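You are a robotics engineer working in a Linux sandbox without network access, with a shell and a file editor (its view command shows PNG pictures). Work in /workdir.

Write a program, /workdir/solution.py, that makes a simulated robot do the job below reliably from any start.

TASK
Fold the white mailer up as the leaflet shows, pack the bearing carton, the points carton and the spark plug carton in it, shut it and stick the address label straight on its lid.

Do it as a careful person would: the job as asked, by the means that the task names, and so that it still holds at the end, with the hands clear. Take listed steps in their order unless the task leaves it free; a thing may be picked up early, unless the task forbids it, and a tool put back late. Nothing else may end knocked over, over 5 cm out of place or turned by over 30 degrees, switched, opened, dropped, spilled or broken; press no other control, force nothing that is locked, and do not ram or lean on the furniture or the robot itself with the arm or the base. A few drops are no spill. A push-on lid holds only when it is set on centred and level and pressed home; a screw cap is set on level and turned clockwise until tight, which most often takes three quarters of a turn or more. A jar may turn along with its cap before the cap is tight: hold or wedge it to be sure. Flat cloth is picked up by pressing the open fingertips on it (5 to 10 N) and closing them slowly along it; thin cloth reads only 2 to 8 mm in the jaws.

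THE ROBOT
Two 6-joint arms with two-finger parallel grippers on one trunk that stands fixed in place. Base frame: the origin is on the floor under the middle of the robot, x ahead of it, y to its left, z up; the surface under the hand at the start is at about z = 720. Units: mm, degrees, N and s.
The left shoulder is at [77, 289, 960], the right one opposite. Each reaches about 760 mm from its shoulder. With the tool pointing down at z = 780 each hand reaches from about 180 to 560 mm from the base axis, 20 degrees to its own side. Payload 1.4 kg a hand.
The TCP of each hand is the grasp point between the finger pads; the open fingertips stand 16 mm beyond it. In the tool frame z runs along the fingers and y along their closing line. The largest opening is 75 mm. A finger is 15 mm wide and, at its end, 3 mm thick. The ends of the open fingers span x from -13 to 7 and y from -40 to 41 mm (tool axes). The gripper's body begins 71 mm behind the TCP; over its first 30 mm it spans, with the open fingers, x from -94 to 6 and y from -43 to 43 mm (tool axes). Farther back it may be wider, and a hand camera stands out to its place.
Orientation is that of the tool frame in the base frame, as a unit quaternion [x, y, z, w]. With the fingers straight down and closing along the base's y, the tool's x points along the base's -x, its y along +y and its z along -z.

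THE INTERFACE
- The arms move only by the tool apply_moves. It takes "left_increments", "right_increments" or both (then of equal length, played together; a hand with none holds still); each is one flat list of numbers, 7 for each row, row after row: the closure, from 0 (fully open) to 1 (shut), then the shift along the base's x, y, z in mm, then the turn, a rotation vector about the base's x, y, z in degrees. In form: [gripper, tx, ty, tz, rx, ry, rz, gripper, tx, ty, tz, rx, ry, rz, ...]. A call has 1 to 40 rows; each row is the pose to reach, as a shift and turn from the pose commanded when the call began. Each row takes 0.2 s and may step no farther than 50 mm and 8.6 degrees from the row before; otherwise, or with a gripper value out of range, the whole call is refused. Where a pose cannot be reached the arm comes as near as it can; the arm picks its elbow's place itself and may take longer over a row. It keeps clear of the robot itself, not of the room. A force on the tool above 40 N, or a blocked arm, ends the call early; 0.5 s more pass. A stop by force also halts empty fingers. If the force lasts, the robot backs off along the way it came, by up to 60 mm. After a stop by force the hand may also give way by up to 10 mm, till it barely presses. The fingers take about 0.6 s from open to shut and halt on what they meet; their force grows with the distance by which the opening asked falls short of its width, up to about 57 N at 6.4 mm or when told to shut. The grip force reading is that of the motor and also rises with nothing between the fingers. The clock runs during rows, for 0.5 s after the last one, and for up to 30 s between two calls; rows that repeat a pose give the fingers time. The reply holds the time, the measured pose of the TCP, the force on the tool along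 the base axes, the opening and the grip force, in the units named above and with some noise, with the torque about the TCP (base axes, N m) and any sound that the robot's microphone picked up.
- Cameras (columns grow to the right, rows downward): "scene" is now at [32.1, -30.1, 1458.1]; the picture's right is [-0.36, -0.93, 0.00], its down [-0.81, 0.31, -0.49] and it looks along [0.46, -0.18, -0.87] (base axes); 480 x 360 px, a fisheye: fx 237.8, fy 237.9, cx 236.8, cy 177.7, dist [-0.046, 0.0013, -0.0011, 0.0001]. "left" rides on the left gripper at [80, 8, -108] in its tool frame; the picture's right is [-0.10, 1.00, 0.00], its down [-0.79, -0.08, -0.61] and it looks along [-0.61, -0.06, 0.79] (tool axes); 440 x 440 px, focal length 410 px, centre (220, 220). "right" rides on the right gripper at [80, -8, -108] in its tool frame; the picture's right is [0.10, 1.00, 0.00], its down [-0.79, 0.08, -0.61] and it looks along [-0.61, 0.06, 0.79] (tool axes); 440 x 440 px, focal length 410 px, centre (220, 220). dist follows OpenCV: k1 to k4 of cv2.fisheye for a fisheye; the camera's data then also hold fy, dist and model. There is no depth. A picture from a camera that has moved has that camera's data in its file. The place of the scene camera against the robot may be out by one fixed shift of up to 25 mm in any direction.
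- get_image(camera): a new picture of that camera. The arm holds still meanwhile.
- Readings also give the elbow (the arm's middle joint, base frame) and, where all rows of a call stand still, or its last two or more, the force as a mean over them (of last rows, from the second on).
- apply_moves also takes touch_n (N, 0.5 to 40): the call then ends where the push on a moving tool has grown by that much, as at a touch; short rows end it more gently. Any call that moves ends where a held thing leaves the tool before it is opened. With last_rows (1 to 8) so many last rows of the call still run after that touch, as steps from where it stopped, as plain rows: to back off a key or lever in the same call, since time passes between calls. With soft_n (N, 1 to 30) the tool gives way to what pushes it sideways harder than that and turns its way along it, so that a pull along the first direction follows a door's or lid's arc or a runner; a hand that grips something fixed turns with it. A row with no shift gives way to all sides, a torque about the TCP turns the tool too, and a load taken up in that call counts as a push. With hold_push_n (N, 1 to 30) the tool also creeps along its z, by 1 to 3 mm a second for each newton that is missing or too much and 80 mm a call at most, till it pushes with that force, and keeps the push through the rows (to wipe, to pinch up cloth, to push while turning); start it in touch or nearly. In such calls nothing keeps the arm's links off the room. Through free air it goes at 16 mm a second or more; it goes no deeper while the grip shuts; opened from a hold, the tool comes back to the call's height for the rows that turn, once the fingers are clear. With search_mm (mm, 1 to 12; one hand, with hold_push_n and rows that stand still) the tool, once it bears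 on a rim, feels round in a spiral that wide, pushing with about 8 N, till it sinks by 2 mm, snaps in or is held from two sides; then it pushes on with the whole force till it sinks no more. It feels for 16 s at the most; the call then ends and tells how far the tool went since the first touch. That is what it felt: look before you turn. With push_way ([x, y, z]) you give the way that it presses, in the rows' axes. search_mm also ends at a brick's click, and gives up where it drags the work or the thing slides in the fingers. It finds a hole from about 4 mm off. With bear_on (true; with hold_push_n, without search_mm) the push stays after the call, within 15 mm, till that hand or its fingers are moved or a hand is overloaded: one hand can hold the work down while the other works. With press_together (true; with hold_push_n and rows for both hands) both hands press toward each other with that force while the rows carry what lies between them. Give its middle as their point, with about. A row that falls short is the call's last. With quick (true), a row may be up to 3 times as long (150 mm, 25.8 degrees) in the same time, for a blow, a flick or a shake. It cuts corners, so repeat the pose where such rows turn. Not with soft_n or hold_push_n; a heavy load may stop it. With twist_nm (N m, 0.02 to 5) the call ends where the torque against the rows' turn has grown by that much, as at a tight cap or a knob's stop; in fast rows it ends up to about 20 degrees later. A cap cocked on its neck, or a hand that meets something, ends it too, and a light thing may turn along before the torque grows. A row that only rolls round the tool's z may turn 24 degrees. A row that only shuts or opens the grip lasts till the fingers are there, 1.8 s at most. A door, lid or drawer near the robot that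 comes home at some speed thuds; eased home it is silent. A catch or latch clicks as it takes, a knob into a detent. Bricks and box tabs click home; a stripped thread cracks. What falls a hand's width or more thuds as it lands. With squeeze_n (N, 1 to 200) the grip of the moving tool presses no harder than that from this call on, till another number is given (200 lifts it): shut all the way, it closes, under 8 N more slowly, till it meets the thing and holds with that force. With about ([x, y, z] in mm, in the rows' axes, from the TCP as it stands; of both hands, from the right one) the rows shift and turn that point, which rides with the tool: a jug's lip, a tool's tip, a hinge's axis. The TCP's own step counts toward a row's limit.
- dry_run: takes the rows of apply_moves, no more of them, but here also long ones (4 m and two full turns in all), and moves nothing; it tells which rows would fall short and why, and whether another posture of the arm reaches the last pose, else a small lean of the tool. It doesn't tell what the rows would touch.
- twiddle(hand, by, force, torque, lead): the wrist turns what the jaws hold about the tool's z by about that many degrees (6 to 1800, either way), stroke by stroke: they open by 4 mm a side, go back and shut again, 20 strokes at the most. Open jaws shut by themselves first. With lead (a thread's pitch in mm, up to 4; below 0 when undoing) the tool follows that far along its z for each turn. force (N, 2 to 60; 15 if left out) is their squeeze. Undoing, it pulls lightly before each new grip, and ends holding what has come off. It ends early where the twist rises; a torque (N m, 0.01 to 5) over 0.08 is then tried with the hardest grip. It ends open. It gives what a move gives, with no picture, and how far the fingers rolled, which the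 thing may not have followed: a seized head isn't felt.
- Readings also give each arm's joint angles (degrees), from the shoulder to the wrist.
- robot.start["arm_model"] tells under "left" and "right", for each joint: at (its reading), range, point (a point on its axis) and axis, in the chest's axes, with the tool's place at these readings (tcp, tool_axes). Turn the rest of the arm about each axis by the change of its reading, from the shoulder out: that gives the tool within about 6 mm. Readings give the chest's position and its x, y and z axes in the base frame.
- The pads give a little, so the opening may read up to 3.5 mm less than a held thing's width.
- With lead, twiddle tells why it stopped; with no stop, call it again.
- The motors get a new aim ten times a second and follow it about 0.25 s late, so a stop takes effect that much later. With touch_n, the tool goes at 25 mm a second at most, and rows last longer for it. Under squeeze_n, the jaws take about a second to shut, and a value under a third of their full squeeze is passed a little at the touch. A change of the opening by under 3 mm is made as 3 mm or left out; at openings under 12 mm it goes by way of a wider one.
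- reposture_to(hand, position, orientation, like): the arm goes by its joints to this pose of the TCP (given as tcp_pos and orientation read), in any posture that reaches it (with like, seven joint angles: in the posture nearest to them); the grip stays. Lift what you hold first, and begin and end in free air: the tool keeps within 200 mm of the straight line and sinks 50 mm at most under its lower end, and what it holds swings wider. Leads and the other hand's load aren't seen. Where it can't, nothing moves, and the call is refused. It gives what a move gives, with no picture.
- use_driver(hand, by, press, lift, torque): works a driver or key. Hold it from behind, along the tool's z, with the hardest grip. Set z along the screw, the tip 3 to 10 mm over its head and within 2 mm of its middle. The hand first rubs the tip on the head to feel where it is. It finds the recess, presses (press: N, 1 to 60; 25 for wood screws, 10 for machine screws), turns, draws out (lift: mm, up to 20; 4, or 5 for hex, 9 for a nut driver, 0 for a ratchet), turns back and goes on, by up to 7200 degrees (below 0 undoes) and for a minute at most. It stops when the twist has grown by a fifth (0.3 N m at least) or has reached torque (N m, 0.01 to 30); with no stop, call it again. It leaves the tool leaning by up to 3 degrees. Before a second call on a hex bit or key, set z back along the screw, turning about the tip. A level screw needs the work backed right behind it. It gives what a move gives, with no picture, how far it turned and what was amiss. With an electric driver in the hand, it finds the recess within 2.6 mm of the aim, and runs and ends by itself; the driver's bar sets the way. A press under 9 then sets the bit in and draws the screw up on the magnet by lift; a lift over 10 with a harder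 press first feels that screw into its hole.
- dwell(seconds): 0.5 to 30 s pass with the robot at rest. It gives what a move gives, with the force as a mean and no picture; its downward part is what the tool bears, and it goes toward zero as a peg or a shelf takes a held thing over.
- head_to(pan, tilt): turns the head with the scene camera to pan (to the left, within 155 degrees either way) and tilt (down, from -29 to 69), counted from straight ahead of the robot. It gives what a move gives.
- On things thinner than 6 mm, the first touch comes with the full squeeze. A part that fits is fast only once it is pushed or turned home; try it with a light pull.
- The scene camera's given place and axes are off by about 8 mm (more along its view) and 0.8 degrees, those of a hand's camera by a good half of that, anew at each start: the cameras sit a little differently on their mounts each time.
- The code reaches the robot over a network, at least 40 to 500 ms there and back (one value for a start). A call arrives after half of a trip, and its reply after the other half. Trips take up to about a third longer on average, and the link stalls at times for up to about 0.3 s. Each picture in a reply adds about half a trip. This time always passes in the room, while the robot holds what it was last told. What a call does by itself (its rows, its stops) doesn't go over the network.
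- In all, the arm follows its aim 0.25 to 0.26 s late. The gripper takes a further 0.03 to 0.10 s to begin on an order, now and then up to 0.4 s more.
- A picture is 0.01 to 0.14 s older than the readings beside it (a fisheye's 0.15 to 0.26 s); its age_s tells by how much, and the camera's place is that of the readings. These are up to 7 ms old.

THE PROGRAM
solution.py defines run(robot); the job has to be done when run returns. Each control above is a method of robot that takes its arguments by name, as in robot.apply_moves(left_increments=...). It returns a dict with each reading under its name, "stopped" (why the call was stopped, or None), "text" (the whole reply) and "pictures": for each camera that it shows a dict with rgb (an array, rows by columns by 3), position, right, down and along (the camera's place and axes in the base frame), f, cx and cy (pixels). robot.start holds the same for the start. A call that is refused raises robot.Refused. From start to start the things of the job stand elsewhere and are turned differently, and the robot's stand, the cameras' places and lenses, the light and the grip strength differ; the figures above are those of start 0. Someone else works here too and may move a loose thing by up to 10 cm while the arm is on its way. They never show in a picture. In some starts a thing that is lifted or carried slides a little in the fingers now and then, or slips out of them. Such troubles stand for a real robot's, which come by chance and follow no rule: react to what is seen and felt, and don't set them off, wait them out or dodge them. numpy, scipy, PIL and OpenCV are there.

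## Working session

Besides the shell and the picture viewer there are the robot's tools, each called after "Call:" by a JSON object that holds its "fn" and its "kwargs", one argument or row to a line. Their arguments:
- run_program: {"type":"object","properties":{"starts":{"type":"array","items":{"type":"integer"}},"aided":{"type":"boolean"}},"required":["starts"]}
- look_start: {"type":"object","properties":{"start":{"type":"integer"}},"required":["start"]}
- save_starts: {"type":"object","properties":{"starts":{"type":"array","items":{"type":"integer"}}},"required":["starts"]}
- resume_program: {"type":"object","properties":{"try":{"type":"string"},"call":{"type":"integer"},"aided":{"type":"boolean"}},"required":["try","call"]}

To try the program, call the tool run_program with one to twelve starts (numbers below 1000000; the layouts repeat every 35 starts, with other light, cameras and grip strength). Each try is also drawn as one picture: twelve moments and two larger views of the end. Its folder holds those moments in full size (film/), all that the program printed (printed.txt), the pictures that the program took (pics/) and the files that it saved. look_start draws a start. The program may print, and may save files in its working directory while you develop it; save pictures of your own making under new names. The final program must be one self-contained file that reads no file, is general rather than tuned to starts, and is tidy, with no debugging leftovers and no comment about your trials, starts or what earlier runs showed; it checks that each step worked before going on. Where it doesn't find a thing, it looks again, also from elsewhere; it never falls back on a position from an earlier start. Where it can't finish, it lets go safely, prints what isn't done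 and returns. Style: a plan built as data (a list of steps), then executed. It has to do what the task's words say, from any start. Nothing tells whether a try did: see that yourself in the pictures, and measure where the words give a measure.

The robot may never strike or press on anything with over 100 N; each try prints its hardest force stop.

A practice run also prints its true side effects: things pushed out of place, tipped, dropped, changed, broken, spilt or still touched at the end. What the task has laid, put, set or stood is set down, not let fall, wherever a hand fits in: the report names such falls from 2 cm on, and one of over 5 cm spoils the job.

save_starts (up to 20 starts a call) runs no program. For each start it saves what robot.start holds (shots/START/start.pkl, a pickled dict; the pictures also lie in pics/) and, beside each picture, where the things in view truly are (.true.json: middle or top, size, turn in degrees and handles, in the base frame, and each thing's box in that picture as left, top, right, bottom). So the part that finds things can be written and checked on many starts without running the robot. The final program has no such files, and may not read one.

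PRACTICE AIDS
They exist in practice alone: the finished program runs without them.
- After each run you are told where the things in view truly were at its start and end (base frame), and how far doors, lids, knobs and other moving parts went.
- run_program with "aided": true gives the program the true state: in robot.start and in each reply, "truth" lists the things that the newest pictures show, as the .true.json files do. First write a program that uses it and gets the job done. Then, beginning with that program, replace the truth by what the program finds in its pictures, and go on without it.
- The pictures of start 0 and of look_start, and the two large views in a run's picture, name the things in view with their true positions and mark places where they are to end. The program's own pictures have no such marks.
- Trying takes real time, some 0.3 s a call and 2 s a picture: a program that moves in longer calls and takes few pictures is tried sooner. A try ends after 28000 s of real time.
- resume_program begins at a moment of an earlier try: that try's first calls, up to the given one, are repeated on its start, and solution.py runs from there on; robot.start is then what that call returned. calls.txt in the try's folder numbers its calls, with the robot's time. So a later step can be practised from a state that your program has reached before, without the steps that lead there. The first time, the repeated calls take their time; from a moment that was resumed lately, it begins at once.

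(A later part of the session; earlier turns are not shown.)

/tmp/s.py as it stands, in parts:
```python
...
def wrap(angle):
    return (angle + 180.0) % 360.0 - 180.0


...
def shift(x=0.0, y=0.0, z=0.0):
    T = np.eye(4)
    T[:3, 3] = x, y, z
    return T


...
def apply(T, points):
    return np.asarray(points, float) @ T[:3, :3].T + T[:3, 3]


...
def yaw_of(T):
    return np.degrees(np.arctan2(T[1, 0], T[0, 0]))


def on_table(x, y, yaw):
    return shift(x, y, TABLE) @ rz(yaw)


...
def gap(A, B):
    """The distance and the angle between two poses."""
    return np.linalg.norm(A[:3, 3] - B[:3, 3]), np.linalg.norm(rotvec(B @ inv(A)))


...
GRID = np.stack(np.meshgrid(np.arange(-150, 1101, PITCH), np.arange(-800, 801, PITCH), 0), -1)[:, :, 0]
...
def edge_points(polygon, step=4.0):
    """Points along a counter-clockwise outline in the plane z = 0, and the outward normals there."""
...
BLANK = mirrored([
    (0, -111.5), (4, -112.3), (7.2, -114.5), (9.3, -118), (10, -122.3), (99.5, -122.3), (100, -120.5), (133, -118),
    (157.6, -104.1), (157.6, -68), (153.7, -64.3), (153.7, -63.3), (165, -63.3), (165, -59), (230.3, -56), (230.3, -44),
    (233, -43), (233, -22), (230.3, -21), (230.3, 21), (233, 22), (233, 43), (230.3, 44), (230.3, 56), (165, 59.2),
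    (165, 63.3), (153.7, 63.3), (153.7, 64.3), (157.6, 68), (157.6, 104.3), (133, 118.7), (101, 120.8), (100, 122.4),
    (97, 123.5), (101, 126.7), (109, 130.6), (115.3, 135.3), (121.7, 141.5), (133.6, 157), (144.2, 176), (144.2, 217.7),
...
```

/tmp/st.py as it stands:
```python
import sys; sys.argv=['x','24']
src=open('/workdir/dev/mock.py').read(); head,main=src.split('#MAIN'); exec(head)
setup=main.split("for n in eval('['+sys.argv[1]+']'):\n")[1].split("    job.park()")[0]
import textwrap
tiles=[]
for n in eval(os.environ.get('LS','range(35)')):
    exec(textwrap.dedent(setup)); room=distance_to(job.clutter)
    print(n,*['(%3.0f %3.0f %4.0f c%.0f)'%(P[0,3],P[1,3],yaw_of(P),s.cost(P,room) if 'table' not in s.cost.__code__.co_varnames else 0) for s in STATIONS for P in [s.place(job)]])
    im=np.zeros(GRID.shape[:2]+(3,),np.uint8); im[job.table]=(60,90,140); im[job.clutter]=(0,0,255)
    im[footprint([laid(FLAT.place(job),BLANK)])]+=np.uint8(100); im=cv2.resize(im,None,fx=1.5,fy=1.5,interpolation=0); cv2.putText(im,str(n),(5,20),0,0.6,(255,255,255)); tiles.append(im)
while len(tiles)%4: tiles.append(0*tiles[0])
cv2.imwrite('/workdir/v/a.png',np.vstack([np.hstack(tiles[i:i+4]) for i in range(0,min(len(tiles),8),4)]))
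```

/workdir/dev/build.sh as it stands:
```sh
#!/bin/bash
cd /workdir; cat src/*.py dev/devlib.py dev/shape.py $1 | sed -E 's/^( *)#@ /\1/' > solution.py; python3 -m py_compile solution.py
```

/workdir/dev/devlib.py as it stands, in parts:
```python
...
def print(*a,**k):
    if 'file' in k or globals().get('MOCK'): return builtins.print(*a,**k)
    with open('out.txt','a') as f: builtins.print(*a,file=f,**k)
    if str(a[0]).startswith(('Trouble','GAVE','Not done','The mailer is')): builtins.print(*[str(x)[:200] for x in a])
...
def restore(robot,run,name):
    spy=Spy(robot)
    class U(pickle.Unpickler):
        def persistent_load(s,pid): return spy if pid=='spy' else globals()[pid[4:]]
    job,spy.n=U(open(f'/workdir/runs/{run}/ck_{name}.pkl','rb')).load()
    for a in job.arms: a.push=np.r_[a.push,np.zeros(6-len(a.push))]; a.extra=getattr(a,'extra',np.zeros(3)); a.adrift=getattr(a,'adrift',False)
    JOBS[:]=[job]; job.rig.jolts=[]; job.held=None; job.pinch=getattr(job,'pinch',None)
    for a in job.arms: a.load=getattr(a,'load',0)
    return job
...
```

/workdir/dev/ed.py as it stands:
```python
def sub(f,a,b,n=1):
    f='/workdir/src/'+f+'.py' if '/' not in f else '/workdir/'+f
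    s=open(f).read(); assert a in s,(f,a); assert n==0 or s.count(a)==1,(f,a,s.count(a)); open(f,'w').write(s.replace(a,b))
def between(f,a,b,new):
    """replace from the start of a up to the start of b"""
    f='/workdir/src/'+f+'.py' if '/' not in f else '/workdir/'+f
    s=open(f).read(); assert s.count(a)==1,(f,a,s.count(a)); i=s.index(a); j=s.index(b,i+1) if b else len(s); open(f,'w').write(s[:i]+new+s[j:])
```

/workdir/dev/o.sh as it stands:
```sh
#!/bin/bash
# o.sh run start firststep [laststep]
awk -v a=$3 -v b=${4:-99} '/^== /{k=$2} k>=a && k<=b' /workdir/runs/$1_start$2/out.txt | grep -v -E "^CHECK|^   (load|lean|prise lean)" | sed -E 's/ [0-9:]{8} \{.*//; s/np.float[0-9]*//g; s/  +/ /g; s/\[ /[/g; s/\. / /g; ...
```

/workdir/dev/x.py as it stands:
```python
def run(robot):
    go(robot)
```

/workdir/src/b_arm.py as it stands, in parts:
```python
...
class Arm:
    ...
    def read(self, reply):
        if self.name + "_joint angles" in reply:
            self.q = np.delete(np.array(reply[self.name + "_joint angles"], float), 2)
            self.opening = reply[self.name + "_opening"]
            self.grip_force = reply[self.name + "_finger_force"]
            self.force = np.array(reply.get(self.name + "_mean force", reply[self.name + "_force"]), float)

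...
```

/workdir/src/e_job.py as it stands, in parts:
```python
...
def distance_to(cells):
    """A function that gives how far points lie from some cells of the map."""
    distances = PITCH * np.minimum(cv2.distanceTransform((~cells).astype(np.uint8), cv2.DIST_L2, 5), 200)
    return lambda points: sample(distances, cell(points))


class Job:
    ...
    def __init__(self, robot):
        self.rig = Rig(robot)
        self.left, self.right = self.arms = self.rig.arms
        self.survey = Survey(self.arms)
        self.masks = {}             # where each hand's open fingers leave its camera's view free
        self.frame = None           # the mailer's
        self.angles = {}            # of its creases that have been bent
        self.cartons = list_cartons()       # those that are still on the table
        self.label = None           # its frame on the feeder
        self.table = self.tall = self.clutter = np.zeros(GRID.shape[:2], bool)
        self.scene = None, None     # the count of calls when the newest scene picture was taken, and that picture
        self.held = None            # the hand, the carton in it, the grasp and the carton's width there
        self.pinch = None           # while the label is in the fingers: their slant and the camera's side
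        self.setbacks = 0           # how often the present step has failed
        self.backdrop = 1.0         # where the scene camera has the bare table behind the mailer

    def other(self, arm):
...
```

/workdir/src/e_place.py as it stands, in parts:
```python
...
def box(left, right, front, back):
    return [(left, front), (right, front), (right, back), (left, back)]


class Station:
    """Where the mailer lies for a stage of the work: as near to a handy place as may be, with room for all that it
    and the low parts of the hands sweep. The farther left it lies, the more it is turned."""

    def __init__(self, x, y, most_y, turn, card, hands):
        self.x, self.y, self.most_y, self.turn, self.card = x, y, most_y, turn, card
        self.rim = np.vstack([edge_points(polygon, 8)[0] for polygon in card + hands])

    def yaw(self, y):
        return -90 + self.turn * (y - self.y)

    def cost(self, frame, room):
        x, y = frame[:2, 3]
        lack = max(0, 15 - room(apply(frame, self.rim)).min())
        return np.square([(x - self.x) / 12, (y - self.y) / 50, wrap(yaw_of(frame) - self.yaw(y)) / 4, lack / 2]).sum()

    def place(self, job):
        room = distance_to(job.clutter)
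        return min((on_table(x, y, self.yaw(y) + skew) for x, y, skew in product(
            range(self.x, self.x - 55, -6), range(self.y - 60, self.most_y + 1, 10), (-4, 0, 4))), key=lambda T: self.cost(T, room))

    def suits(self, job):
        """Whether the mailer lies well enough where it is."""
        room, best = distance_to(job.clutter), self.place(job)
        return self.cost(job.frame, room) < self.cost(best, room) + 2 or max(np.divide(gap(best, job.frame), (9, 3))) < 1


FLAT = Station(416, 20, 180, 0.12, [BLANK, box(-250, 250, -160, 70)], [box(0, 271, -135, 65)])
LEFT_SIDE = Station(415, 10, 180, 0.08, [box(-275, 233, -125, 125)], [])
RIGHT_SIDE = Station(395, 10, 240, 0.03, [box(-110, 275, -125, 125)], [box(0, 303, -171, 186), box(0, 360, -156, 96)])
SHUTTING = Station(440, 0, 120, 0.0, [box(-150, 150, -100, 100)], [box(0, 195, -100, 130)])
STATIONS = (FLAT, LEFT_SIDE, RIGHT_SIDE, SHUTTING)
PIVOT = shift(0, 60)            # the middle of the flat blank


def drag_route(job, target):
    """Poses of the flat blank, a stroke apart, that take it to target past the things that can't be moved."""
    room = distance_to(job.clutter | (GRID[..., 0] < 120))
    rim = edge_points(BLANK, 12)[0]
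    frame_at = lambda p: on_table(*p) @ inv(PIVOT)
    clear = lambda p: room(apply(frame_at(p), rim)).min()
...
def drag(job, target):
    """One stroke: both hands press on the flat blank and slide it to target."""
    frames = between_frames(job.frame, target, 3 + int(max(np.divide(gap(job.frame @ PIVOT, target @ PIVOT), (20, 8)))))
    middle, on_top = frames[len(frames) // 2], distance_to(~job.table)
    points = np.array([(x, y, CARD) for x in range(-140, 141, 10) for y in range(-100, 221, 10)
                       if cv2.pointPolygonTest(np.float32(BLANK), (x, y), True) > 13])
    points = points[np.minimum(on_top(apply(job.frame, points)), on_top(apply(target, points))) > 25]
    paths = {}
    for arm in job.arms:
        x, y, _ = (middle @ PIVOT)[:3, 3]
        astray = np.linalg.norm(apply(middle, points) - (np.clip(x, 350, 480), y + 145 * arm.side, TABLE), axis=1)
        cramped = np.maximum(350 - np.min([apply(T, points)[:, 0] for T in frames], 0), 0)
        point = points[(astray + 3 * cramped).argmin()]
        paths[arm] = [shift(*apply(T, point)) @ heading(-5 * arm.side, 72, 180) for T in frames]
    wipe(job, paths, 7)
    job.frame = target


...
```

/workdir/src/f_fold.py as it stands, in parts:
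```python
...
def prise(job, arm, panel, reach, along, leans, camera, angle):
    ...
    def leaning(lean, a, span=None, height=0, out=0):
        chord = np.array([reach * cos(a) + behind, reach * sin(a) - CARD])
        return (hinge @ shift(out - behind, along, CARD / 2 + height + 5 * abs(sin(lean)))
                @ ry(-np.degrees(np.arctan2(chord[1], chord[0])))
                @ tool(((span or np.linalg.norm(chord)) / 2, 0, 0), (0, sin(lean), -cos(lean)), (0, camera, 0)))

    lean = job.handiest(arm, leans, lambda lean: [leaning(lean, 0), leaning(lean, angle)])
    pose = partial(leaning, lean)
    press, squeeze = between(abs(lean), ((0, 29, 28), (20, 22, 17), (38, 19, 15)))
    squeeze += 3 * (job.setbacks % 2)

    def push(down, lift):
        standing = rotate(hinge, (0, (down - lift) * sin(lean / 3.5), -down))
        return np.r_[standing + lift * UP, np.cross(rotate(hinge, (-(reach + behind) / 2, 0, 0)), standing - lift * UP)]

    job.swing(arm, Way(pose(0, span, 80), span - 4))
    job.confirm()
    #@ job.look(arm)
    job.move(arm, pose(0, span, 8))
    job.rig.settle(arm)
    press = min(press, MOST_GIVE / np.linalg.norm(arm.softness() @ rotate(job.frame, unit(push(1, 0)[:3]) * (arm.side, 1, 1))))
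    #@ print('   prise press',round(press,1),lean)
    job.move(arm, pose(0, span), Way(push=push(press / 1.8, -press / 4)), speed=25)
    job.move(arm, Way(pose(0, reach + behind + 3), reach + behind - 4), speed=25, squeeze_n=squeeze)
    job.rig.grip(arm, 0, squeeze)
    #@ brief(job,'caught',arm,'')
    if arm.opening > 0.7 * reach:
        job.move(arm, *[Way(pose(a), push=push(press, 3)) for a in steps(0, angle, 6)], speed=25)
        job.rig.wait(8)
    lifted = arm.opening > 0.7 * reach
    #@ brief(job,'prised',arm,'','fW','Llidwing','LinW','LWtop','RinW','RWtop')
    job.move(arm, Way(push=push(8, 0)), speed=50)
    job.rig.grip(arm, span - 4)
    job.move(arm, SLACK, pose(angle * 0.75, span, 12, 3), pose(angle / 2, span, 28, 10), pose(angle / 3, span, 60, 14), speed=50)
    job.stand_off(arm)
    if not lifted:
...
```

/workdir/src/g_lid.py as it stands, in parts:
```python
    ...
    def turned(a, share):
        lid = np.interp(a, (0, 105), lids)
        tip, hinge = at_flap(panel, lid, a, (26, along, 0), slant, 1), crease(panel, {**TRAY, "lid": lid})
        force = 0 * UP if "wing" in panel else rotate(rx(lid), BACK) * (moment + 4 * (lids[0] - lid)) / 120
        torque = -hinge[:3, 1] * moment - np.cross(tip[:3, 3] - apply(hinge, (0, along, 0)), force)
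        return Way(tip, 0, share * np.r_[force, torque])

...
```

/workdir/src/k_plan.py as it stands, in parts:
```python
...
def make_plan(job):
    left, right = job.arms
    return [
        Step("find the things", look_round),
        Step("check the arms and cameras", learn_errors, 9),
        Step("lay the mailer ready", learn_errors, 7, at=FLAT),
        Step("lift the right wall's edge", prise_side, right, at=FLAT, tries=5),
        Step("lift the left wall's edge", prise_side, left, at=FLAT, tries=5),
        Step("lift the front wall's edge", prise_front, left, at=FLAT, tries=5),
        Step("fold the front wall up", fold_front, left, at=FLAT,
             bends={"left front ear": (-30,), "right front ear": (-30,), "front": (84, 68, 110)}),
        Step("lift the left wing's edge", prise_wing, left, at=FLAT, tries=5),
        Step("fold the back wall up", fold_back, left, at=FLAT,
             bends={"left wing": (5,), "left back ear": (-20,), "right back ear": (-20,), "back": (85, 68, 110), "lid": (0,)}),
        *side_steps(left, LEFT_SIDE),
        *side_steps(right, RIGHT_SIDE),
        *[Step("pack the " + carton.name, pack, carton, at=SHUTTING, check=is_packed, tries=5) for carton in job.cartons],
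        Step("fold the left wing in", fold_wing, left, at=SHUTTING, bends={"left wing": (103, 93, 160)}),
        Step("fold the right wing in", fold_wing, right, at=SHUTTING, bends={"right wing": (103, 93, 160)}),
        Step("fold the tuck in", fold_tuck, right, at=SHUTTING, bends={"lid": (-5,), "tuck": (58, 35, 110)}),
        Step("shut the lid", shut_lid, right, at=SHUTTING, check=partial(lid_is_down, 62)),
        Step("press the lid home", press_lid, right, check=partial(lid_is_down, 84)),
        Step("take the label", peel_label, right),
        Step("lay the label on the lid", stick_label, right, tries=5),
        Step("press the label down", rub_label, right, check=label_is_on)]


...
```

View /workdir/v/a.png

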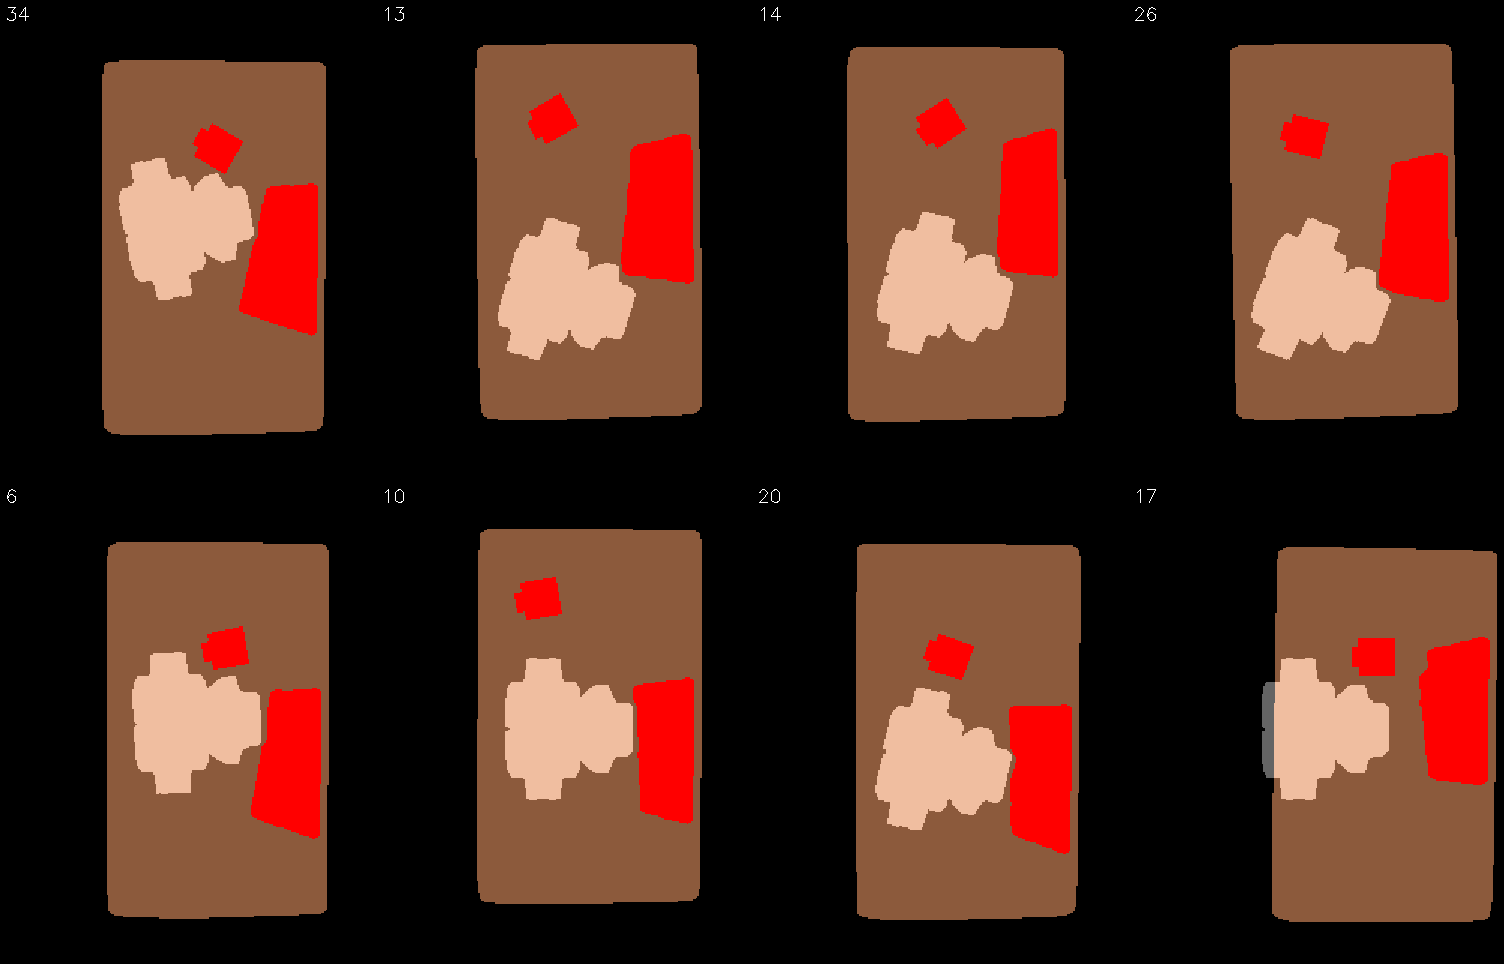

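```bash
cd /workdir/dev; python3 - <<'E'
from ed import *
between('e_place','''class Station:''','''PIVOT = shift(0, 60)''','''class Station:
    """Where the mailer lies for a stage of the work: as near to a handy place as may be, with room for all that it
    and the low parts of the hands sweep, and with the table under it up to front. The farther left it lies, the more
    it is turned."""

    def __init__(self, x, y, most_y, turn, card, hands, front=45):
        self.x, self.y, self.most_y, self.turn, self.card = x, y, most_y, turn, card
        self.rim = np.vstack([edge_points(polygon, 8)[0] for polygon in card + hands])
        self.front = [(-60, -front, 0), (60, -front, 0)]

    def yaw(self, y):
        return -90 + self.turn * (y - self.y)

    def rating(self, job):
        """A function that tells how badly the mailer would lie at a frame."""
        room, inside = distance_to(job.clutter), distance_to(~job.table)

        def cost(frame):
            x, y = frame[:2, 3]
            lack, overhangs = max(0, 15 - room(apply(frame, self.rim)).min()), inside(apply(frame, self.front)).min() < 4
            return np.square([(x - self.x) / 12, (y - self.y) / 50, wrap(yaw_of(frame) - self.yaw(y)) / 4, lack / 2, 10 * overhangs]).sum()
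        return cost

    def place(self, job):
        farthest = max(self.x, int(GRID[job.table][:, 0].min()) - self.front[0][1] + 16)
        return min((on_table(x, y, self.yaw(y) + skew) for x, y, skew in product(
            range(farthest, self.x - 55, -6), range(self.y - 60, self.most_y + 1, 10), (-4, 0, 4))), key=self.rating(job))

    def suits(self, job):
        """Whether the mailer lies well enough where it is."""
        cost, best = self.rating(job), self.place(job)
        return cost(job.frame) < cost(best) + 2 or max(np.divide(gap(best, job.frame), (9, 3))) < 1


PRISING, FLAT = (Station(416, 20, 180, 0.12, [BLANK, box(-250, 250, -160, 70)], [box(0, 271, -135, 65)], front) for front in (118, 60))
LEFT_SIDE = Station(415, 10, 180, 0.08, [box(-275, 233, -125, 125)], [])
RIGHT_SIDE = Station(395, 10, 240, 0.03, [box(-110, 275, -125, 125)], [box(0, 303, -171, 186), box(0, 360, -156, 96)])
SHUTTING = Station(440, 0, 120, 0.0, [box(-150, 150, -100, 100)], [box(0, 195, -100, 130)])
STATIONS = (PRISING, FLAT, LEFT_SIDE, RIGHT_SIDE, SHUTTING)
''')
sub('e_place','for y in range(-100, 221, 10)','for y in range(-50 if job.angles else -100, 221, 10)')
sub('k_plan','learn_errors, 7, at=FLAT','learn_errors, 7, at=PRISING')
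sub('k_plan','prise_side, right, at=FLAT','prise_side, right, at=PRISING')
sub('k_plan','prise_side, left, at=FLAT','prise_side, left, at=PRISING')
sub('k_plan','prise_front, left, at=FLAT','prise_front, left, at=PRISING')
sub('k_plan','tries=5','tries=6',0)
sub('f_fold','''    press, squeeze = between(abs(lean), ((0, 29, 28), (20, 22, 17), (38, 19, 15)))
    squeeze += 3 * (job.setbacks % 2)
''','''    press, grip = between(abs(lean), ((0, 29, 1.01), (20, 22, 0.77), (38, 19, 0.8)))
''')
sub('f_fold','''    #@ print('   prise press',round(press,1),lean)
''','''    squeeze = press * grip * job.firmer.get((arm, panel), 1)
    #@ print('   prise press',round(press,1),lean,round(squeeze,1))
''')
sub('f_fold','''    if arm.opening > 0.7 * reach:
        job.move''','''    slid = arm.opening < reach - 1.5
    job.firmer[arm, panel] = job.firmer.get((arm, panel), 1) * (0.88 if slid else 1.1)
    if arm.opening > 0.7 * reach:
        job.move''')
sub('e_job','''        self.setbacks = 0           # how often the present step has failed
''','''        self.setbacks = 0           # how often the present step has failed
        self.firmer = {}            # for each hand and edge that has slipped, the factor on the next squeeze
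''')
s=open('devlib.py').read()
s=s.replace("job.held=None; job.pinch","job.held=None; job.firmer={}; job.pinch")
open('devlib.py','w').write(s)
E
grep -n "setbacks" ../src/*.py; sed -i 's/s.cost(P,room) if .table. not in s.cost.__code__.co_varnames else 0/s.rating(job)(P)/' /tmp/st.py; cd ..; dev/build.sh dev/x.py; LS="[17,21,27,15,18,19,22,32,0]" python3 /tmp/st.py; V=1 python3 -u dev/mock.py 17 0 8 | grep -v "fold_fron.*BLOCK"; for s in 45 69 52; do grep CHECKPOINT runs/105_start$s/out.txt | tr '\n' ';'; echo; done; sed -n 125,157p dev/devlib.py
```

```text
../src/e_job.py:50:        self.setbacks = 0           # how often the present step has failed
../src/g_lid.py:138:    if job.setbacks and job.angles["lid"] > 20:
../src/k_plan.py:101:    for job.setbacks in range(step.tries):
17 (452  20  -90 c9) (416  20  -90 c0) (415  10  -90 c0) (395   0  -90 c0) (440   0  -90 c0)
21 (427  20  -90 c1) (416  20  -90 c0) (415  30  -88 c0) (395 100  -87 c3) (440   0  -90 c0)
27 (427  30  -89 c1) (416  30  -89 c0) (415  10  -90 c0) (395 110  -87 c4) (440   0  -90 c0)
15 (422  20  -90 c0) (416  20  -90 c0) (415  10  -90 c0) (395  20  -90 c0) (440   0  -90 c0)
18 (417  20  -90 c0) (416  20  -90 c0) (415  10  -90 c0) (395  50  -89 c1) (440   0  -90 c0)
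19 (418  20  -90 c0) (416  20  -90 c0) (415  10  -90 c0) (395  90  -88 c3) (440   0  -90 c0)
22 (418 130  -77 c5) (398  30  -93 c4) (415 100  -83 c3) (395 220  -84 c18) (440  70  -90 c2)
32 (417  30  -89 c0) (416  30  -89 c0) (415  10  -90 c0) (377  10  -94 c3) (440  50  -90 c1)
0 (416  20  -90 c0) (416  20  -90 c0) (415  10  -90 c0) (395  10  -90 c0) (440   0  -90 c0)
#### layout 17 [(452, 20, -90), (416, 20, -90), (415, 10, -90), (395, 0, -90), (440, 0, -90)]
  == 0 find the things
  == 1 check the arms and cameras
  == 2 lay the mailer ready
   aside points carton [ 573. -191.] -129 -> [ 420. -360.] 180 right 12 40
   gripped 11 64.0 0.2
   gripped 14 0 0.2
   gripped 17 0 0.2
   set down [0. 0. 0.]
    drag [452.  20.] -90
  == 3 lift the right wall's edge
   prise press 22.0 -20 16.9
  == 4 lift the left wall's edge
   prise press 22.0 -20 16.9
  == 5 lift the front wall's edge
   prise press 29.0 0 29.3
    prise_fro1725/prise1707: [l LOAD -14]
    prise_fro1725/prise1711: [l LOAD -13]
  == 6 fold the front wall up
    drag [416.  20.] -90
    drag1406/wipe1386:  BLOCK -9 l 8.0
    fold_fron1793: [l LOAD -15]
    fold_fron1793: [l LOAD -15]
    fold_fron1793: [l LOAD -15]
    fold_fron1793: [l LOAD -14]
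  == 7 lift the left wing's edge
   prise press 15.4 -34 12.2
    prise_win1729/prise1700:  BLOCK 1 l 12.6
    prise_win1729/prise1701:  BLOCK 1 l 12.6
    prise_win1729/prise1707:  BLOCK -2 l 12.5
  == 8 fold the back wall up
    fold_back1857:  BLOCK 1 l 7.3
    fold_back1861:  BLOCK 7 l 11.3
   12 s
CHECKPOINT s0 call 5;CHECKPOINT s1 call 66;CHECKPOINT s2 call 263;CHECKPOINT s3 call 307;CHECKPOINT s4 call 337;CHECKPOINT s5 call 438;CHECKPOINT s6 call 501;
CHECKPOINT s0 call 5;CHECKPOINT s1 call 69;CHECKPOINT s2 call 306;CHECKPOINT s3 call 350;CHECKPOINT s4 call 379;CHECKPOINT s5 call 409;CHECKPOINT s6 call 472;
CHECKPOINT s0 call 5;CHECKPOINT s1 call 70;CHECKPOINT s2 call 197;CHECKPOINT s3 call 221;CHECKPOINT s4 call 246;
STRICT=False
def play(robot,first=0,last=99,source=None):
    """dev driver: steps first..last, a checkpoint after each"""
    job=restore(robot,*source) if source else Job(Spy(robot)); JOBS[:]=[job]; job.assume={}
    cs=job.cartons; job.cartons=job.all=getattr(job,'all',list(cs)); plan=make_plan(job); job.cartons=cs
    for k,step in list(enumerate(plan))[first:last+1]:
        print('==',k,step.title,time.strftime('%H:%M:%S'),{a:round(b) for a,b in REAL.items()},'cpu %.0f'%time.process_time()); REAL.clear(); LEANS.clear(); LOADS.clear(); job.assume=dict(job.angles)
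        ok=carry_out(job,step)
        if LEANS: print('   lean',max(LEANS,key=lambda l:l[1]))
        if LOADS: print('   load',max(LOADS,key=lambda l:l[1]))
        if not ok: print('GAVE UP',step.title); show(job,'failed','scene','left','right'); return job
        save(job,'s%d'%k)
    if last>=len(plan)-1: job.park(); show(job,'end','scene'); print('The mailer is done')
    return job

def auto(robot):
    """the checkpoint whose time matches this resumed start"""
    import glob
    t=robot.start['t']; best=None
    if t<0.5: return None,0
    for f in sorted(glob.glob('/workdir/runs/*/out.txt')):
        d=os.path.dirname(f)
        if not os.path.exists(d+'/calls.txt') or not glob.glob(d+'/ck_*'): continue
        T={int(l.split()[0]):float(l.split()[1]) for l in open(d+'/calls.txt') if l[0].isdigit()}
        for name,n in re.findall(r'CHECKPOINT (\S+) call (\d+)',open(f).read()):
            if int(n) in T and (best is None or abs(T[int(n)]-t)<=best[0]): best=abs(T[int(n)]-t),os.path.basename(d),name
    print('RESUMED',best)
    return best[1:],int(re.search(r'\d+',best[2]).group())+1
def popped(default=None):
    import fcntl
    with open('/workdir/dev/queue.txt','r+') as f:
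        fcntl.flock(f,fcntl.LOCK_EX); L=f.read().splitlines(); f.seek(0); f.truncate(); f.write('\n'.join(L[1:]))
    print('PARAMS',L[:1]); return eval(L[0]) if L else default
```

```bash
cd /workdir; sed -i 's/for front in (118, 60)/for front in (114, 60)/' src/e_place.py; printf 'def run(robot):\n    go(robot,8)\n' > dev/x.py; dev/build.sh dev/x.py
```

```text
(no output)
```

Call:
{"fn": "resume_program", "kwargs": {
  "try": "105_start45",
  "call": 501,
  "aided": true
}}

```text
start 45: the program ran to its end; ended at 1571 s after 258 calls; force stops 1, the hardest at 40 N; side effects: none; picture: runs/106_start45/film.png
truly, at the start (base frame, mm): white mailer middle [393.0, 84.0, 721.0], turned -98.0 degrees; bearing carton middle [230.0, 126.0, 729.0], turned 79.0 degrees; white mailer inside top [397.0, 84.0, 723.0], turned -98.0 degrees; points carton middle [468.0, -229.0, 730.0], turned 122.0 degrees; spark plug carton middle [269.0, 331.0, 732.0], turned -75.0 degrees; address label middle [367.0, -410.0, 795.0], turned -101.0 degrees; white mailer right inner wall middle [366.0, -115.0, 721.0], turned to 0.0 degrees (shut 90.0, open 0.0); white mailer left outer wall middle [410.0, 217.0, 721.0], turned to 0.0 degrees (shut 90.0, open 0.0); white mailer left front ear middle [319.0, 222.0, 721.0], turned to -0.0 degrees (shut 90.0, open 0.0); white mailer front wall middle [302.0, 96.0, 721.0], turned to 0.0 degrees (shut 90.0, open 0.0); white mailer right wall top middle [370.0, -82.0, 721.0], turned to 0.0 degrees (shut 90.0, open 0.0); white mailer left wall top middle [415.0, 251.0, 721.0], turned to 0.0 degrees (shut 90.0, open 0.0); white mailer right outer wall middle [375.0, -49.0, 721.0], turned to 0.0 degrees (shut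 90.0, open 0.0); white mailer left back ear middle [499.0, 199.0, 721.0], turned to 0.0 degrees (shut 90.0, open 0.0); white mailer left inner wall middle [419.0, 284.0, 721.0], turned to 0.0 degrees (shut 90.0, open 0.0); white mailer back wall middle [484.0, 72.0, 721.0], turned to -0.0 degrees (shut 90.0, open 0.0)
truly, at the end (base frame, mm): white mailer middle [406.0, 15.0, 722.0], turned -95.0 degrees; bearing carton middle [410.0, 400.0, 729.0], turned 20.0 degrees; white mailer inside top [410.0, 14.0, 723.0], turned -95.0 degrees; points carton middle [542.0, -321.0, 730.0], turned 90.0 degrees; spark plug carton middle [347.0, 478.0, 732.0], turned 40.0 degrees; address label middle [367.0, -410.0, 795.0], turned -101.0 degrees; label feeder middle [404.0, -417.0, 757.0], turned -101.0 degrees; white mailer right inner wall middle [389.0, -184.0, 732.0], turned to 19.9 degrees (shut 90.0, open 0.0); white mailer left inner wall middle [423.0, 213.0, 733.0], turned to 20.2 degrees (shut 90.0, open 0.0); white mailer right lid wing middle [460.0, -105.0, 844.0], turned to 0.0 degrees (shut 90.0, open 0.0); white mailer left front ear middle [338.0, 142.0, 751.0], turned to -39.1 degrees (shut 90.0, open 0.0); white mailer left wall top middle [421.0, 182.0, 722.0], turned to -0.2 degrees (shut 90.0, open 0.0); white mailer right front ear middle [317.0, -99.0, 751.0], turned to -39.1 degrees (shut 90.0, open 0.0); white mailer left lid wing middle [479.0, 123.0, 844.0], turned to 2.0 degrees (shut 90.0, open 0.0); white mailer right outer wall middle [395.0, -119.0, 722.0], turned to 0.0 degrees (shut 90.0, open 0.0); white mailer right back ear middle [465.0, -117.0, 751.0], turned to -16.2 degrees (shut 90.0, open 0.0)
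truly, parts that move: white mailer right inner wall turns from 90 (shut) to 0 (open) degrees: 0 at the start, 0 to 41.8 on the way, 19.9 at the end; white mailer left outer wall turns from 90 (shut) to 0 (open) degrees: 0 at the start, 0 to 2.1 on the way, 0.4 at the end; white mailer left front ear turns from 90 (shut) to 0 (open) degrees: -0 at the start, -69.9 to 0.1 on the way, -39.1 at the end; white mailer front wall turns from 90 (shut) to 0 (open) degrees: 0 at the start, 0 to 158.3 on the way, 89.9 at the end; white mailer right wall top turns from 90 (shut) to 0 (open) degrees: 0 at the start, -0.5 to 0.9 on the way, -0.4 at the end; white mailer left wall top turns from 90 (shut) to 0 (open) degrees: 0 at the start, -0.2 to 0.4 on the way, -0.2 at the end; white mailer right outer wall turns from 90 (shut) to 0 (open) degrees: 0 at the start, 0 to 1.1 on the way, 0 at the end; white mailer left back ear turns from 90 (shut) to 0 (open) degrees: 0 at the start, -33.2 to 0.1 on the way, -16.2 at the end
Trouble as I tried to lift the left wing's edge: the edge slipped from the finger.
Trouble as I tried to lift the left wing's edge: the edge slipped from the finger.
Trouble as I tried to lift the left wing's edge: the edge slipped from the finger.
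```

Call:
{"fn": "resume_program", "kwargs": {
  "try": "105_start69",
  "call": 472,
  "aided": true
}}

```text
start 69: the program ran to its end; ended at 1699 s after 306 calls; force stops 0; side effects: none; picture: runs/107_start69/film.png
truly, at the start (base frame, mm): white mailer middle [459.0, -95.0, 721.0], turned -2.0 degrees; bearing carton middle [451.0, 394.0, 729.0], turned -117.0 degrees; white mailer inside top [459.0, -91.0, 723.0], turned -2.0 degrees; points carton middle [275.0, -342.0, 730.0], turned -4.0 degrees; spark plug carton middle [280.0, 291.0, 732.0], turned -53.0 degrees; white mailer left lid wing middle [350.0, 92.0, 721.0], turned to 0.0 degrees (shut 90.0, open 0.0); white mailer left back ear middle [334.0, -1.0, 721.0], turned to 0.0 degrees (shut 90.0, open 0.0); white mailer lid middle [464.0, 87.0, 721.0], turned to -0.0 degrees (shut 90.0, open 0.0); white mailer left front ear middle [329.0, -182.0, 721.0], turned to -0.0 degrees (shut 90.0, open 0.0); white mailer tuck flap middle [466.0, 174.0, 721.0], turned to -0.0 degrees (shut 90.0, open 0.0); white mailer left wall top middle [291.0, -90.0, 721.0], turned to 0.0 degrees (shut 90.0, open 0.0); white mailer left inner wall middle [258.0, -90.0, 721.0], turned to 0.0 degrees (shut 90.0, open 0.0); white mailer left outer wall middle [325.0, -91.0, 721.0], turned to 0.0 degrees (shut 90.0, open 0.0); white mailer back wall middle [462.0, -3.0, 721.0], turned to -0.0 degrees (shut 90.0, open 0.0); white mailer front wall middle [457.0, -187.0, 721.0], turned to 0.0 degrees (shut 90.0, open 0.0); white mailer right lid wing middle [579.0, 85.0, 721.0], turned to 0.0 degrees (shut 90.0, open 0.0)
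truly, at the end (base frame, mm): white mailer middle [399.0, -43.0, 722.0], turned -102.0 degrees; bearing carton middle [451.0, 394.0, 729.0], turned -117.0 degrees; white mailer inside top [403.0, -44.0, 723.0], turned -102.0 degrees; points carton middle [275.0, -342.0, 730.0], turned -4.0 degrees; spark plug carton middle [343.0, 361.0, 732.0], turned -39.0 degrees; address label middle [550.0, -326.0, 795.0], turned -59.0 degrees; white mailer right inner wall middle [356.0, -237.0, 731.0], turned to 19.6 degrees (shut 90.0, open 0.0); white mailer right lid wing middle [430.0, -167.0, 843.0], turned to 0.1 degrees (shut 90.0, open 0.0); white mailer left inner wall middle [442.0, 152.0, 733.0], turned to 20.0 degrees (shut 90.0, open 0.0); white mailer right wall top middle [363.0, -207.0, 722.0], turned to -0.3 degrees (shut 90.0, open 0.0); white mailer left front ear middle [348.0, 92.0, 751.0], turned to -40.8 degrees (shut 90.0, open 0.0); white mailer right back ear middle [446.0, -178.0, 752.0], turned to -37.2 degrees (shut 90.0, open 0.0); white mailer right outer wall middle [370.0, -173.0, 722.0], turned to 0.0 degrees (shut 90.0, open 0.0); label feeder middle [583.0, -306.0, 757.0], turned -59.0 degrees; white mailer right front ear middle [296.0, -143.0, 751.0], turned to -40.8 degrees (shut 90.0, open 0.0); white mailer left lid wing middle [479.0, 57.0, 843.0], turned to 1.7 degrees (shut 90.0, open 0.0)
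truly, parts that move: white mailer left lid wing turns from 90 (shut) to 0 (open) degrees: 0 at the start, -12.4 to 34.1 on the way, 1.7 at the end; white mailer left back ear turns from 90 (shut) to 0 (open) degrees: 0 at the start, -68.7 to 0.1 on the way, -37.2 at the end; white mailer lid turns from 90 (shut) to 0 (open) degrees: -0 at the start, -21.9 to 9.8 on the way, -6.1 at the end; white mailer left front ear turns from 90 (shut) to 0 (open) degrees: -0 at the start, -72.6 to -0 on the way, -40.8 at the end; white mailer tuck flap turns from 90 (shut) to 0 (open) degrees: -0 at the start, -0 to 0.1 on the way, 0.1 at the end; white mailer left wall top turns from 90 (shut) to 0 (open) degrees: 0 at the start, -0.2 to 5.3 on the way, -0.2 at the end; white mailer left inner wall turns from 90 (shut) to 0 (open) degrees: 0 at the start, -0.1 to 41.5 on the way, 20 at the end; white mailer left outer wall turns from 90 (shut) to 0 (open) degrees: 0 at the start, -0.1 to 1.5 on the way, 0.5 at the end
Trouble as I tried to lift the left wing's edge: the edge slipped from the finger.
Trouble as I tried to lift the left wing's edge: the edge slipped from the finger.
Trouble as I tried to lift the left wing's edge: the edge slipped from the finger.
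Trouble as I tried to lift the left wing's edge: the edge slipped from the finger.
```

```bash
cd /workdir; ls runs | tail -2; W=170 dev/o.sh 106 45 7 8 | cut -c1-170 | head -50; W=170 dev/o.sh 107 69 7 8 | head -50
```

```text
106_start45
107_start69
== 7 lift the left wing's edge
[505] at [411 26] -93.7 share 0.99 err [-8.1 -0.3 0.3]
[508] at [411 26] -93.8 share 0.99 err [-8.4 -0.2 0.2]
[533] at [402 21] -89.5 share 0.99 err [-7.6 -0.1 0.5]
[536] at [402 21] -89.5 share 0.98 err [-7.7 -0.3 0.5]
 prise press 16.2 -30 12.7
[551] caught l [-119.6 185.5 1.4] F[-1.7 -2.8 14.9] w49 g8 
[553] prised l [-109.9 186.1 3.2] F[-0.5 -0.8 8.8] w0 g32 LinW=20 Llidwing=0 LWtop=0 [412,25,722] -88
Trouble as I tried to lift the left wing's edge: the edge slipped from the finger.
[562] trouble l [-369.8 -68.5 190.4] F[0 1.6 0.2] w67 | fW=90 LbE=0 LfE=-39 LinW=20 Llidwing=0 LoutW=0 RinW=20 | [410, 21, 722] yaw -90 tilt 0
[574] at [402 21] -89.9 share 0.99 err [-8.1 0.1 0.1]
[577] at [402 21] -89.9 share 0.99 err [-8.1 0.1 0.1]
 prise press 16.2 -30 11.2
[592] caught l [-119.6 186.2 2.2] F[-1.7 -2.3 14.3] w47 g7 
[594] prised l [-107.8 186.8 4.1] F[0.7 1.1 8.3] w0 g0 fW=90 LinW=20 Llidwing=0 [411,25,722] -89
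Trouble as I tried to lift the left wing's edge: the edge slipped from the finger.
[603] trouble l [-369.1 -70.8 190.5] F[-0 1.8 0.2] w68 | fW=90 LbE=0 LfE=-39 LinW=20 Llidwing=1 LoutW=0 LWtop=0 RinW=20 RWtop=0 | [405, 17, 722] yaw -92 tilt 0
[615] at [397 17] -91.7 share 0.99 err [-7.9 -0.3 0.3]
[618] at [397 17] -91.6 share 0.99 err [-8 -0.4 0.4]
 prise press 16.1 -30 9.8
[633] caught l [-116.5 185.3 1.4] F[-0.5 -0.5 14.4] w56 g7 
[635] prised l [-107.3 185.1 3.5] F[-0.3 -0.9 8.7] w0 g4 LinW=20 Llidwing=0 LWtop=0 [408,23,722] -90
Trouble as I tried to lift the left wing's edge: the edge slipped from the finger.
[644] trouble l [-367 -76.5 189.6] F[-0.1 1.7 0.2] w68 | fW=90 LbE=0 LfE=-39 LinW=20 Llidwing=1 LoutW=0 LWtop=0 RinW=20 RWtop=0 | [405, 18, 722] yaw -92 tilt 0
[656] at [397 18] -92.2 share 1.00 err [-7.8 0.3 -0.2]
[659] at [397 18] -92.2 share 0.99 err [-7.8 0.2 -0.2]
 prise press 16.1 -30 10.8
[674] caught l [-118.8 186.2 2.1] F[-1.1 -1.8 13.6] w50 g7 
[676] prised l [-114.3 187.8 16.9] F[-1.3 -2.2 12.2] w48 g6 LinW=20 Llidwing=33 LWtop=0 [405,19,722] -92
[683] at [397 18] -92.5 share 0.99 err [-7.8 0.2 0.5]
== 8 fold the back wall up
[686] at [397 18] -92.5 share 0.99 err [-7.9 0.2 0.5]
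[689] at [397 19] -92.7 share 0.99 err [-8.1 0.7 0.3]
[698] at [397 19] -92.8 share 0.99 err [-8.3 0.9 0.2]
[706] under l [-124.7 187.2 14.8] F[-0.8 -2.5 0.8] w30 g1 bW=0 fW=90 Llidwing=14 lid=0 [405,18,721] -93
[724] pinch l [-89.5 120.4 109.8] F[0.2 -1.3 0.1] w4 g27 bW=62 fW=90 Llidwing=21 lid=2 [405,18,721] -93
[738] 138 l [-90.3 -38.2 75.8] F[-1.5 -0.1 6.3] w3 g29 bW=139 fW=90 Llidwing=-12 lid=6 [402,21,721] -95
[748] pressed r [48.5 22.1 29.8] F[4.1 2.2 18.2] w0 g42 bW=149 fW=90 Llidwing=-10 lid=-10 [403,21,721] -96
[751] returned l [-89.9 69.7 124 ] F[1.1 -2.6 1.5] w2 g26 bW=89 Llidwing=2 lid=2 [406,15,725] -95 tilt 2
[759] at [398 15] -94.8 share 0.99 err [-7.5 -0.2 0.2] Lwing=1/2 b=89 lid=1 LbE=-15 RbE=-14/-16
== 7 lift the left wing's edge
[476] at [390 -39] -102.2 share 0.98 err [-7.3 -2.4 -0.2]
[479] at [390 -39] -102.2 share 0.96 err [-7.4 -2.5 -0.2]
 prise press 13.2 -38 10.6
[494] caught l [-118.7 188.4 3.9] F[-1.6 -3.4 12.4] w50 g7 
[496] prised l [-108.1 185.4 4.6] F[-0.6 -0.8 6.4] w0 g1 fW=82 LinW=20 Llidwing=0 LWtop=0 [399,-33,722] -101
Trouble as I tried to lift the left wing's edge: the edge slipped from the finger.
[505] trouble l [-349.5 -135.8 188.9] F[-0.4 2.1 0.1] w67 | fW=82 LbE=0 LfE=-41 LinW=20 Llidwing=0 LoutW=0 RfE=-41 RinW=20 RoutW=0 RWtop=0 | [398, -35, 722] yaw -101 tilt
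[517] at [391 -38] -101.4 share 0.99 err [-7.2 -2.7 -0.4]
[520] at [391 -38] -101.4 share 0.99 err [-7.3 -2.7 -0.4]
 prise press 13.3 -38 9.3
[535] caught l [-118.6 185.8 3.8] F[-1 -3.5 13.2] w54 g6 
[537] prised l [-105.2 185.2 5.7] F[-0.3 -1.3 6.7] w0 g27 fW=82 LinW=20 Llidwing=0 [401,-30,722] -100
Trouble as I tried to lift the left wing's edge: the edge slipped from the finger.
[546] trouble l [-351.8 -132.5 190.7] F[-0.5 2 0.1] w67 | fW=82 LbE=0 LfE=-41 LinW=20 LoutW=0 RfE=-41 RinW=20 RoutW=0 RWtop=0 | [397, -36, 722] yaw -102 tilt 0
[558] at [390 -38] -102.5 share 0.97 err [-7.1 -2.4 -0.5]
[561] at [390 -39] -102.5 share 0.95 err [-7.2 -2.5 -0.5]
 prise press 13.2 -38 10.2
[576] caught l [-118.5 188.3 4.1] F[-0.8 -3.2 12.5] w50 g7 
[578] prised l [-106.9 185.4 4.8] F[-0.3 -0.2 6.2] w0 g12 fW=82 LinW=20 Llidwing=0 [399,-32,722] -101
Trouble as I tried to lift the left wing's edge: the edge slipped from the finger.
[587] trouble l [-348.7 -138.1 191.2] F[-0.4 1.7 0.3] w67 | fW=82 LbE=0 LfE=-41 LinW=20 LoutW=0 RfE=-41 RinW=20 RoutW=0 RWtop=0 | [394, -37, 722] yaw -103 tilt 0
[599] at [387 -40] -103.2 share 0.98 err [-6.6 -2.8 -0.2]
[602] at [387 -40] -103.2 share 0.96 err [-6.7 -2.9 -0.2]
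 prise press 13.2 -38 9.0
[617] caught l [-119.5 188.1 3.8] F[-1.2 -2.6 11.3] w48 g6 
[619] prised l [-112.8 183.3 4.9] F[0.8 1.6 7.1] w0 g18 fW=82 LinW=20 Llidwing=0 [396,-29,722] -100
Trouble as I tried to lift the left wing's edge: the edge slipped from the finger.
[628] trouble l [-346.6 -138.4 190.7] F[-0.5 1.6 0.3] w67 | fW=82 LbE=0 LfE=-41 LinW=20 LoutW=0 LWtop=0 RfE=-41 RinW=20 RoutW=0 RWtop=0 | [390, -36, 722] yaw -104 tilt 0
[640] at [383 -39] -104.2 share 0.98 err [-6.6 -3 -0.2]
[643] at [383 -39] -104.2 share 0.94 err [-6.7 -2.9 -0.2]
[669] at [384 -39] -101.1 share 0.99 err [-6 -2.9 -0.1]
[672] at [384 -39] -101.1 share 0.99 err [-6.3 -2.9 -0.1]
 prise press 13.5 -38 8.1
[687] caught l [-117 187.7 4.1] F[-1.5 -3.8 12.1] w56 g6 
[689] prised l [-113.3 187 18.2] F[-1.3 -3.2 10.1] w46 g7 LinW=20 Llidwing=34 LWtop=0 [391,-36,722] -101
[696] at [385 -38] -100.8 share 1.00 err [-6.3 -2.2 0.2]
== 8 fold the back wall up
[699] at [385 -38] -100.8 share 1.00 err [-6.3 -2.2 0.2]
[702] at [385 -38] -100.8 share 0.99 err [-6.4 -1.9 0.2]
[711] at [385 -38] -100.9 share 0.99 err [-6.2 -1.8 0.1]
 tight swing left -5 [593 69 792] [196, 2]
[725] under l [-126.3 188 18.1] F[-1.2 -2.2 1.4] w30 g0 bW=0 fW=90 Llidwing=16 lid=0 [392,-36,721] -101
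[743] pinch l [-88.3 120.5 111.4] F[-0.7 -1.9 -0 ] w3 g30 bW=60 fW=90 Llidwing=22 lid=4 [392,-36,721] -101
[757] 138 l [-89.1 -39.1 79.6] F[-2.3 -0.7 8 ] w3 g28 bW=139 fW=90 Llidwing=-11 lid=6 [391,-35,721] -102
[767] pressed r [49.1 18.3 23.9] F[3 3.6 17.3] w0 g44 bW=159 fW=90 Llidwing=-11 lid=-22 [391,-35,721] -102
[770] returned l [-88.4 68 126.7] F[1.6 -2.2 0.4] w2 g26 bW=95 fW=90 Llidwing=2 lid=-6 [399,-43,724] -103 tilt 1
[778] at [392 -45] -102.5 share 0.99 err [-6.7 -2.2 -0.5] Lwing=5/2 b=93 lid=-2 LbE=-37 RbE=-38/-37
```

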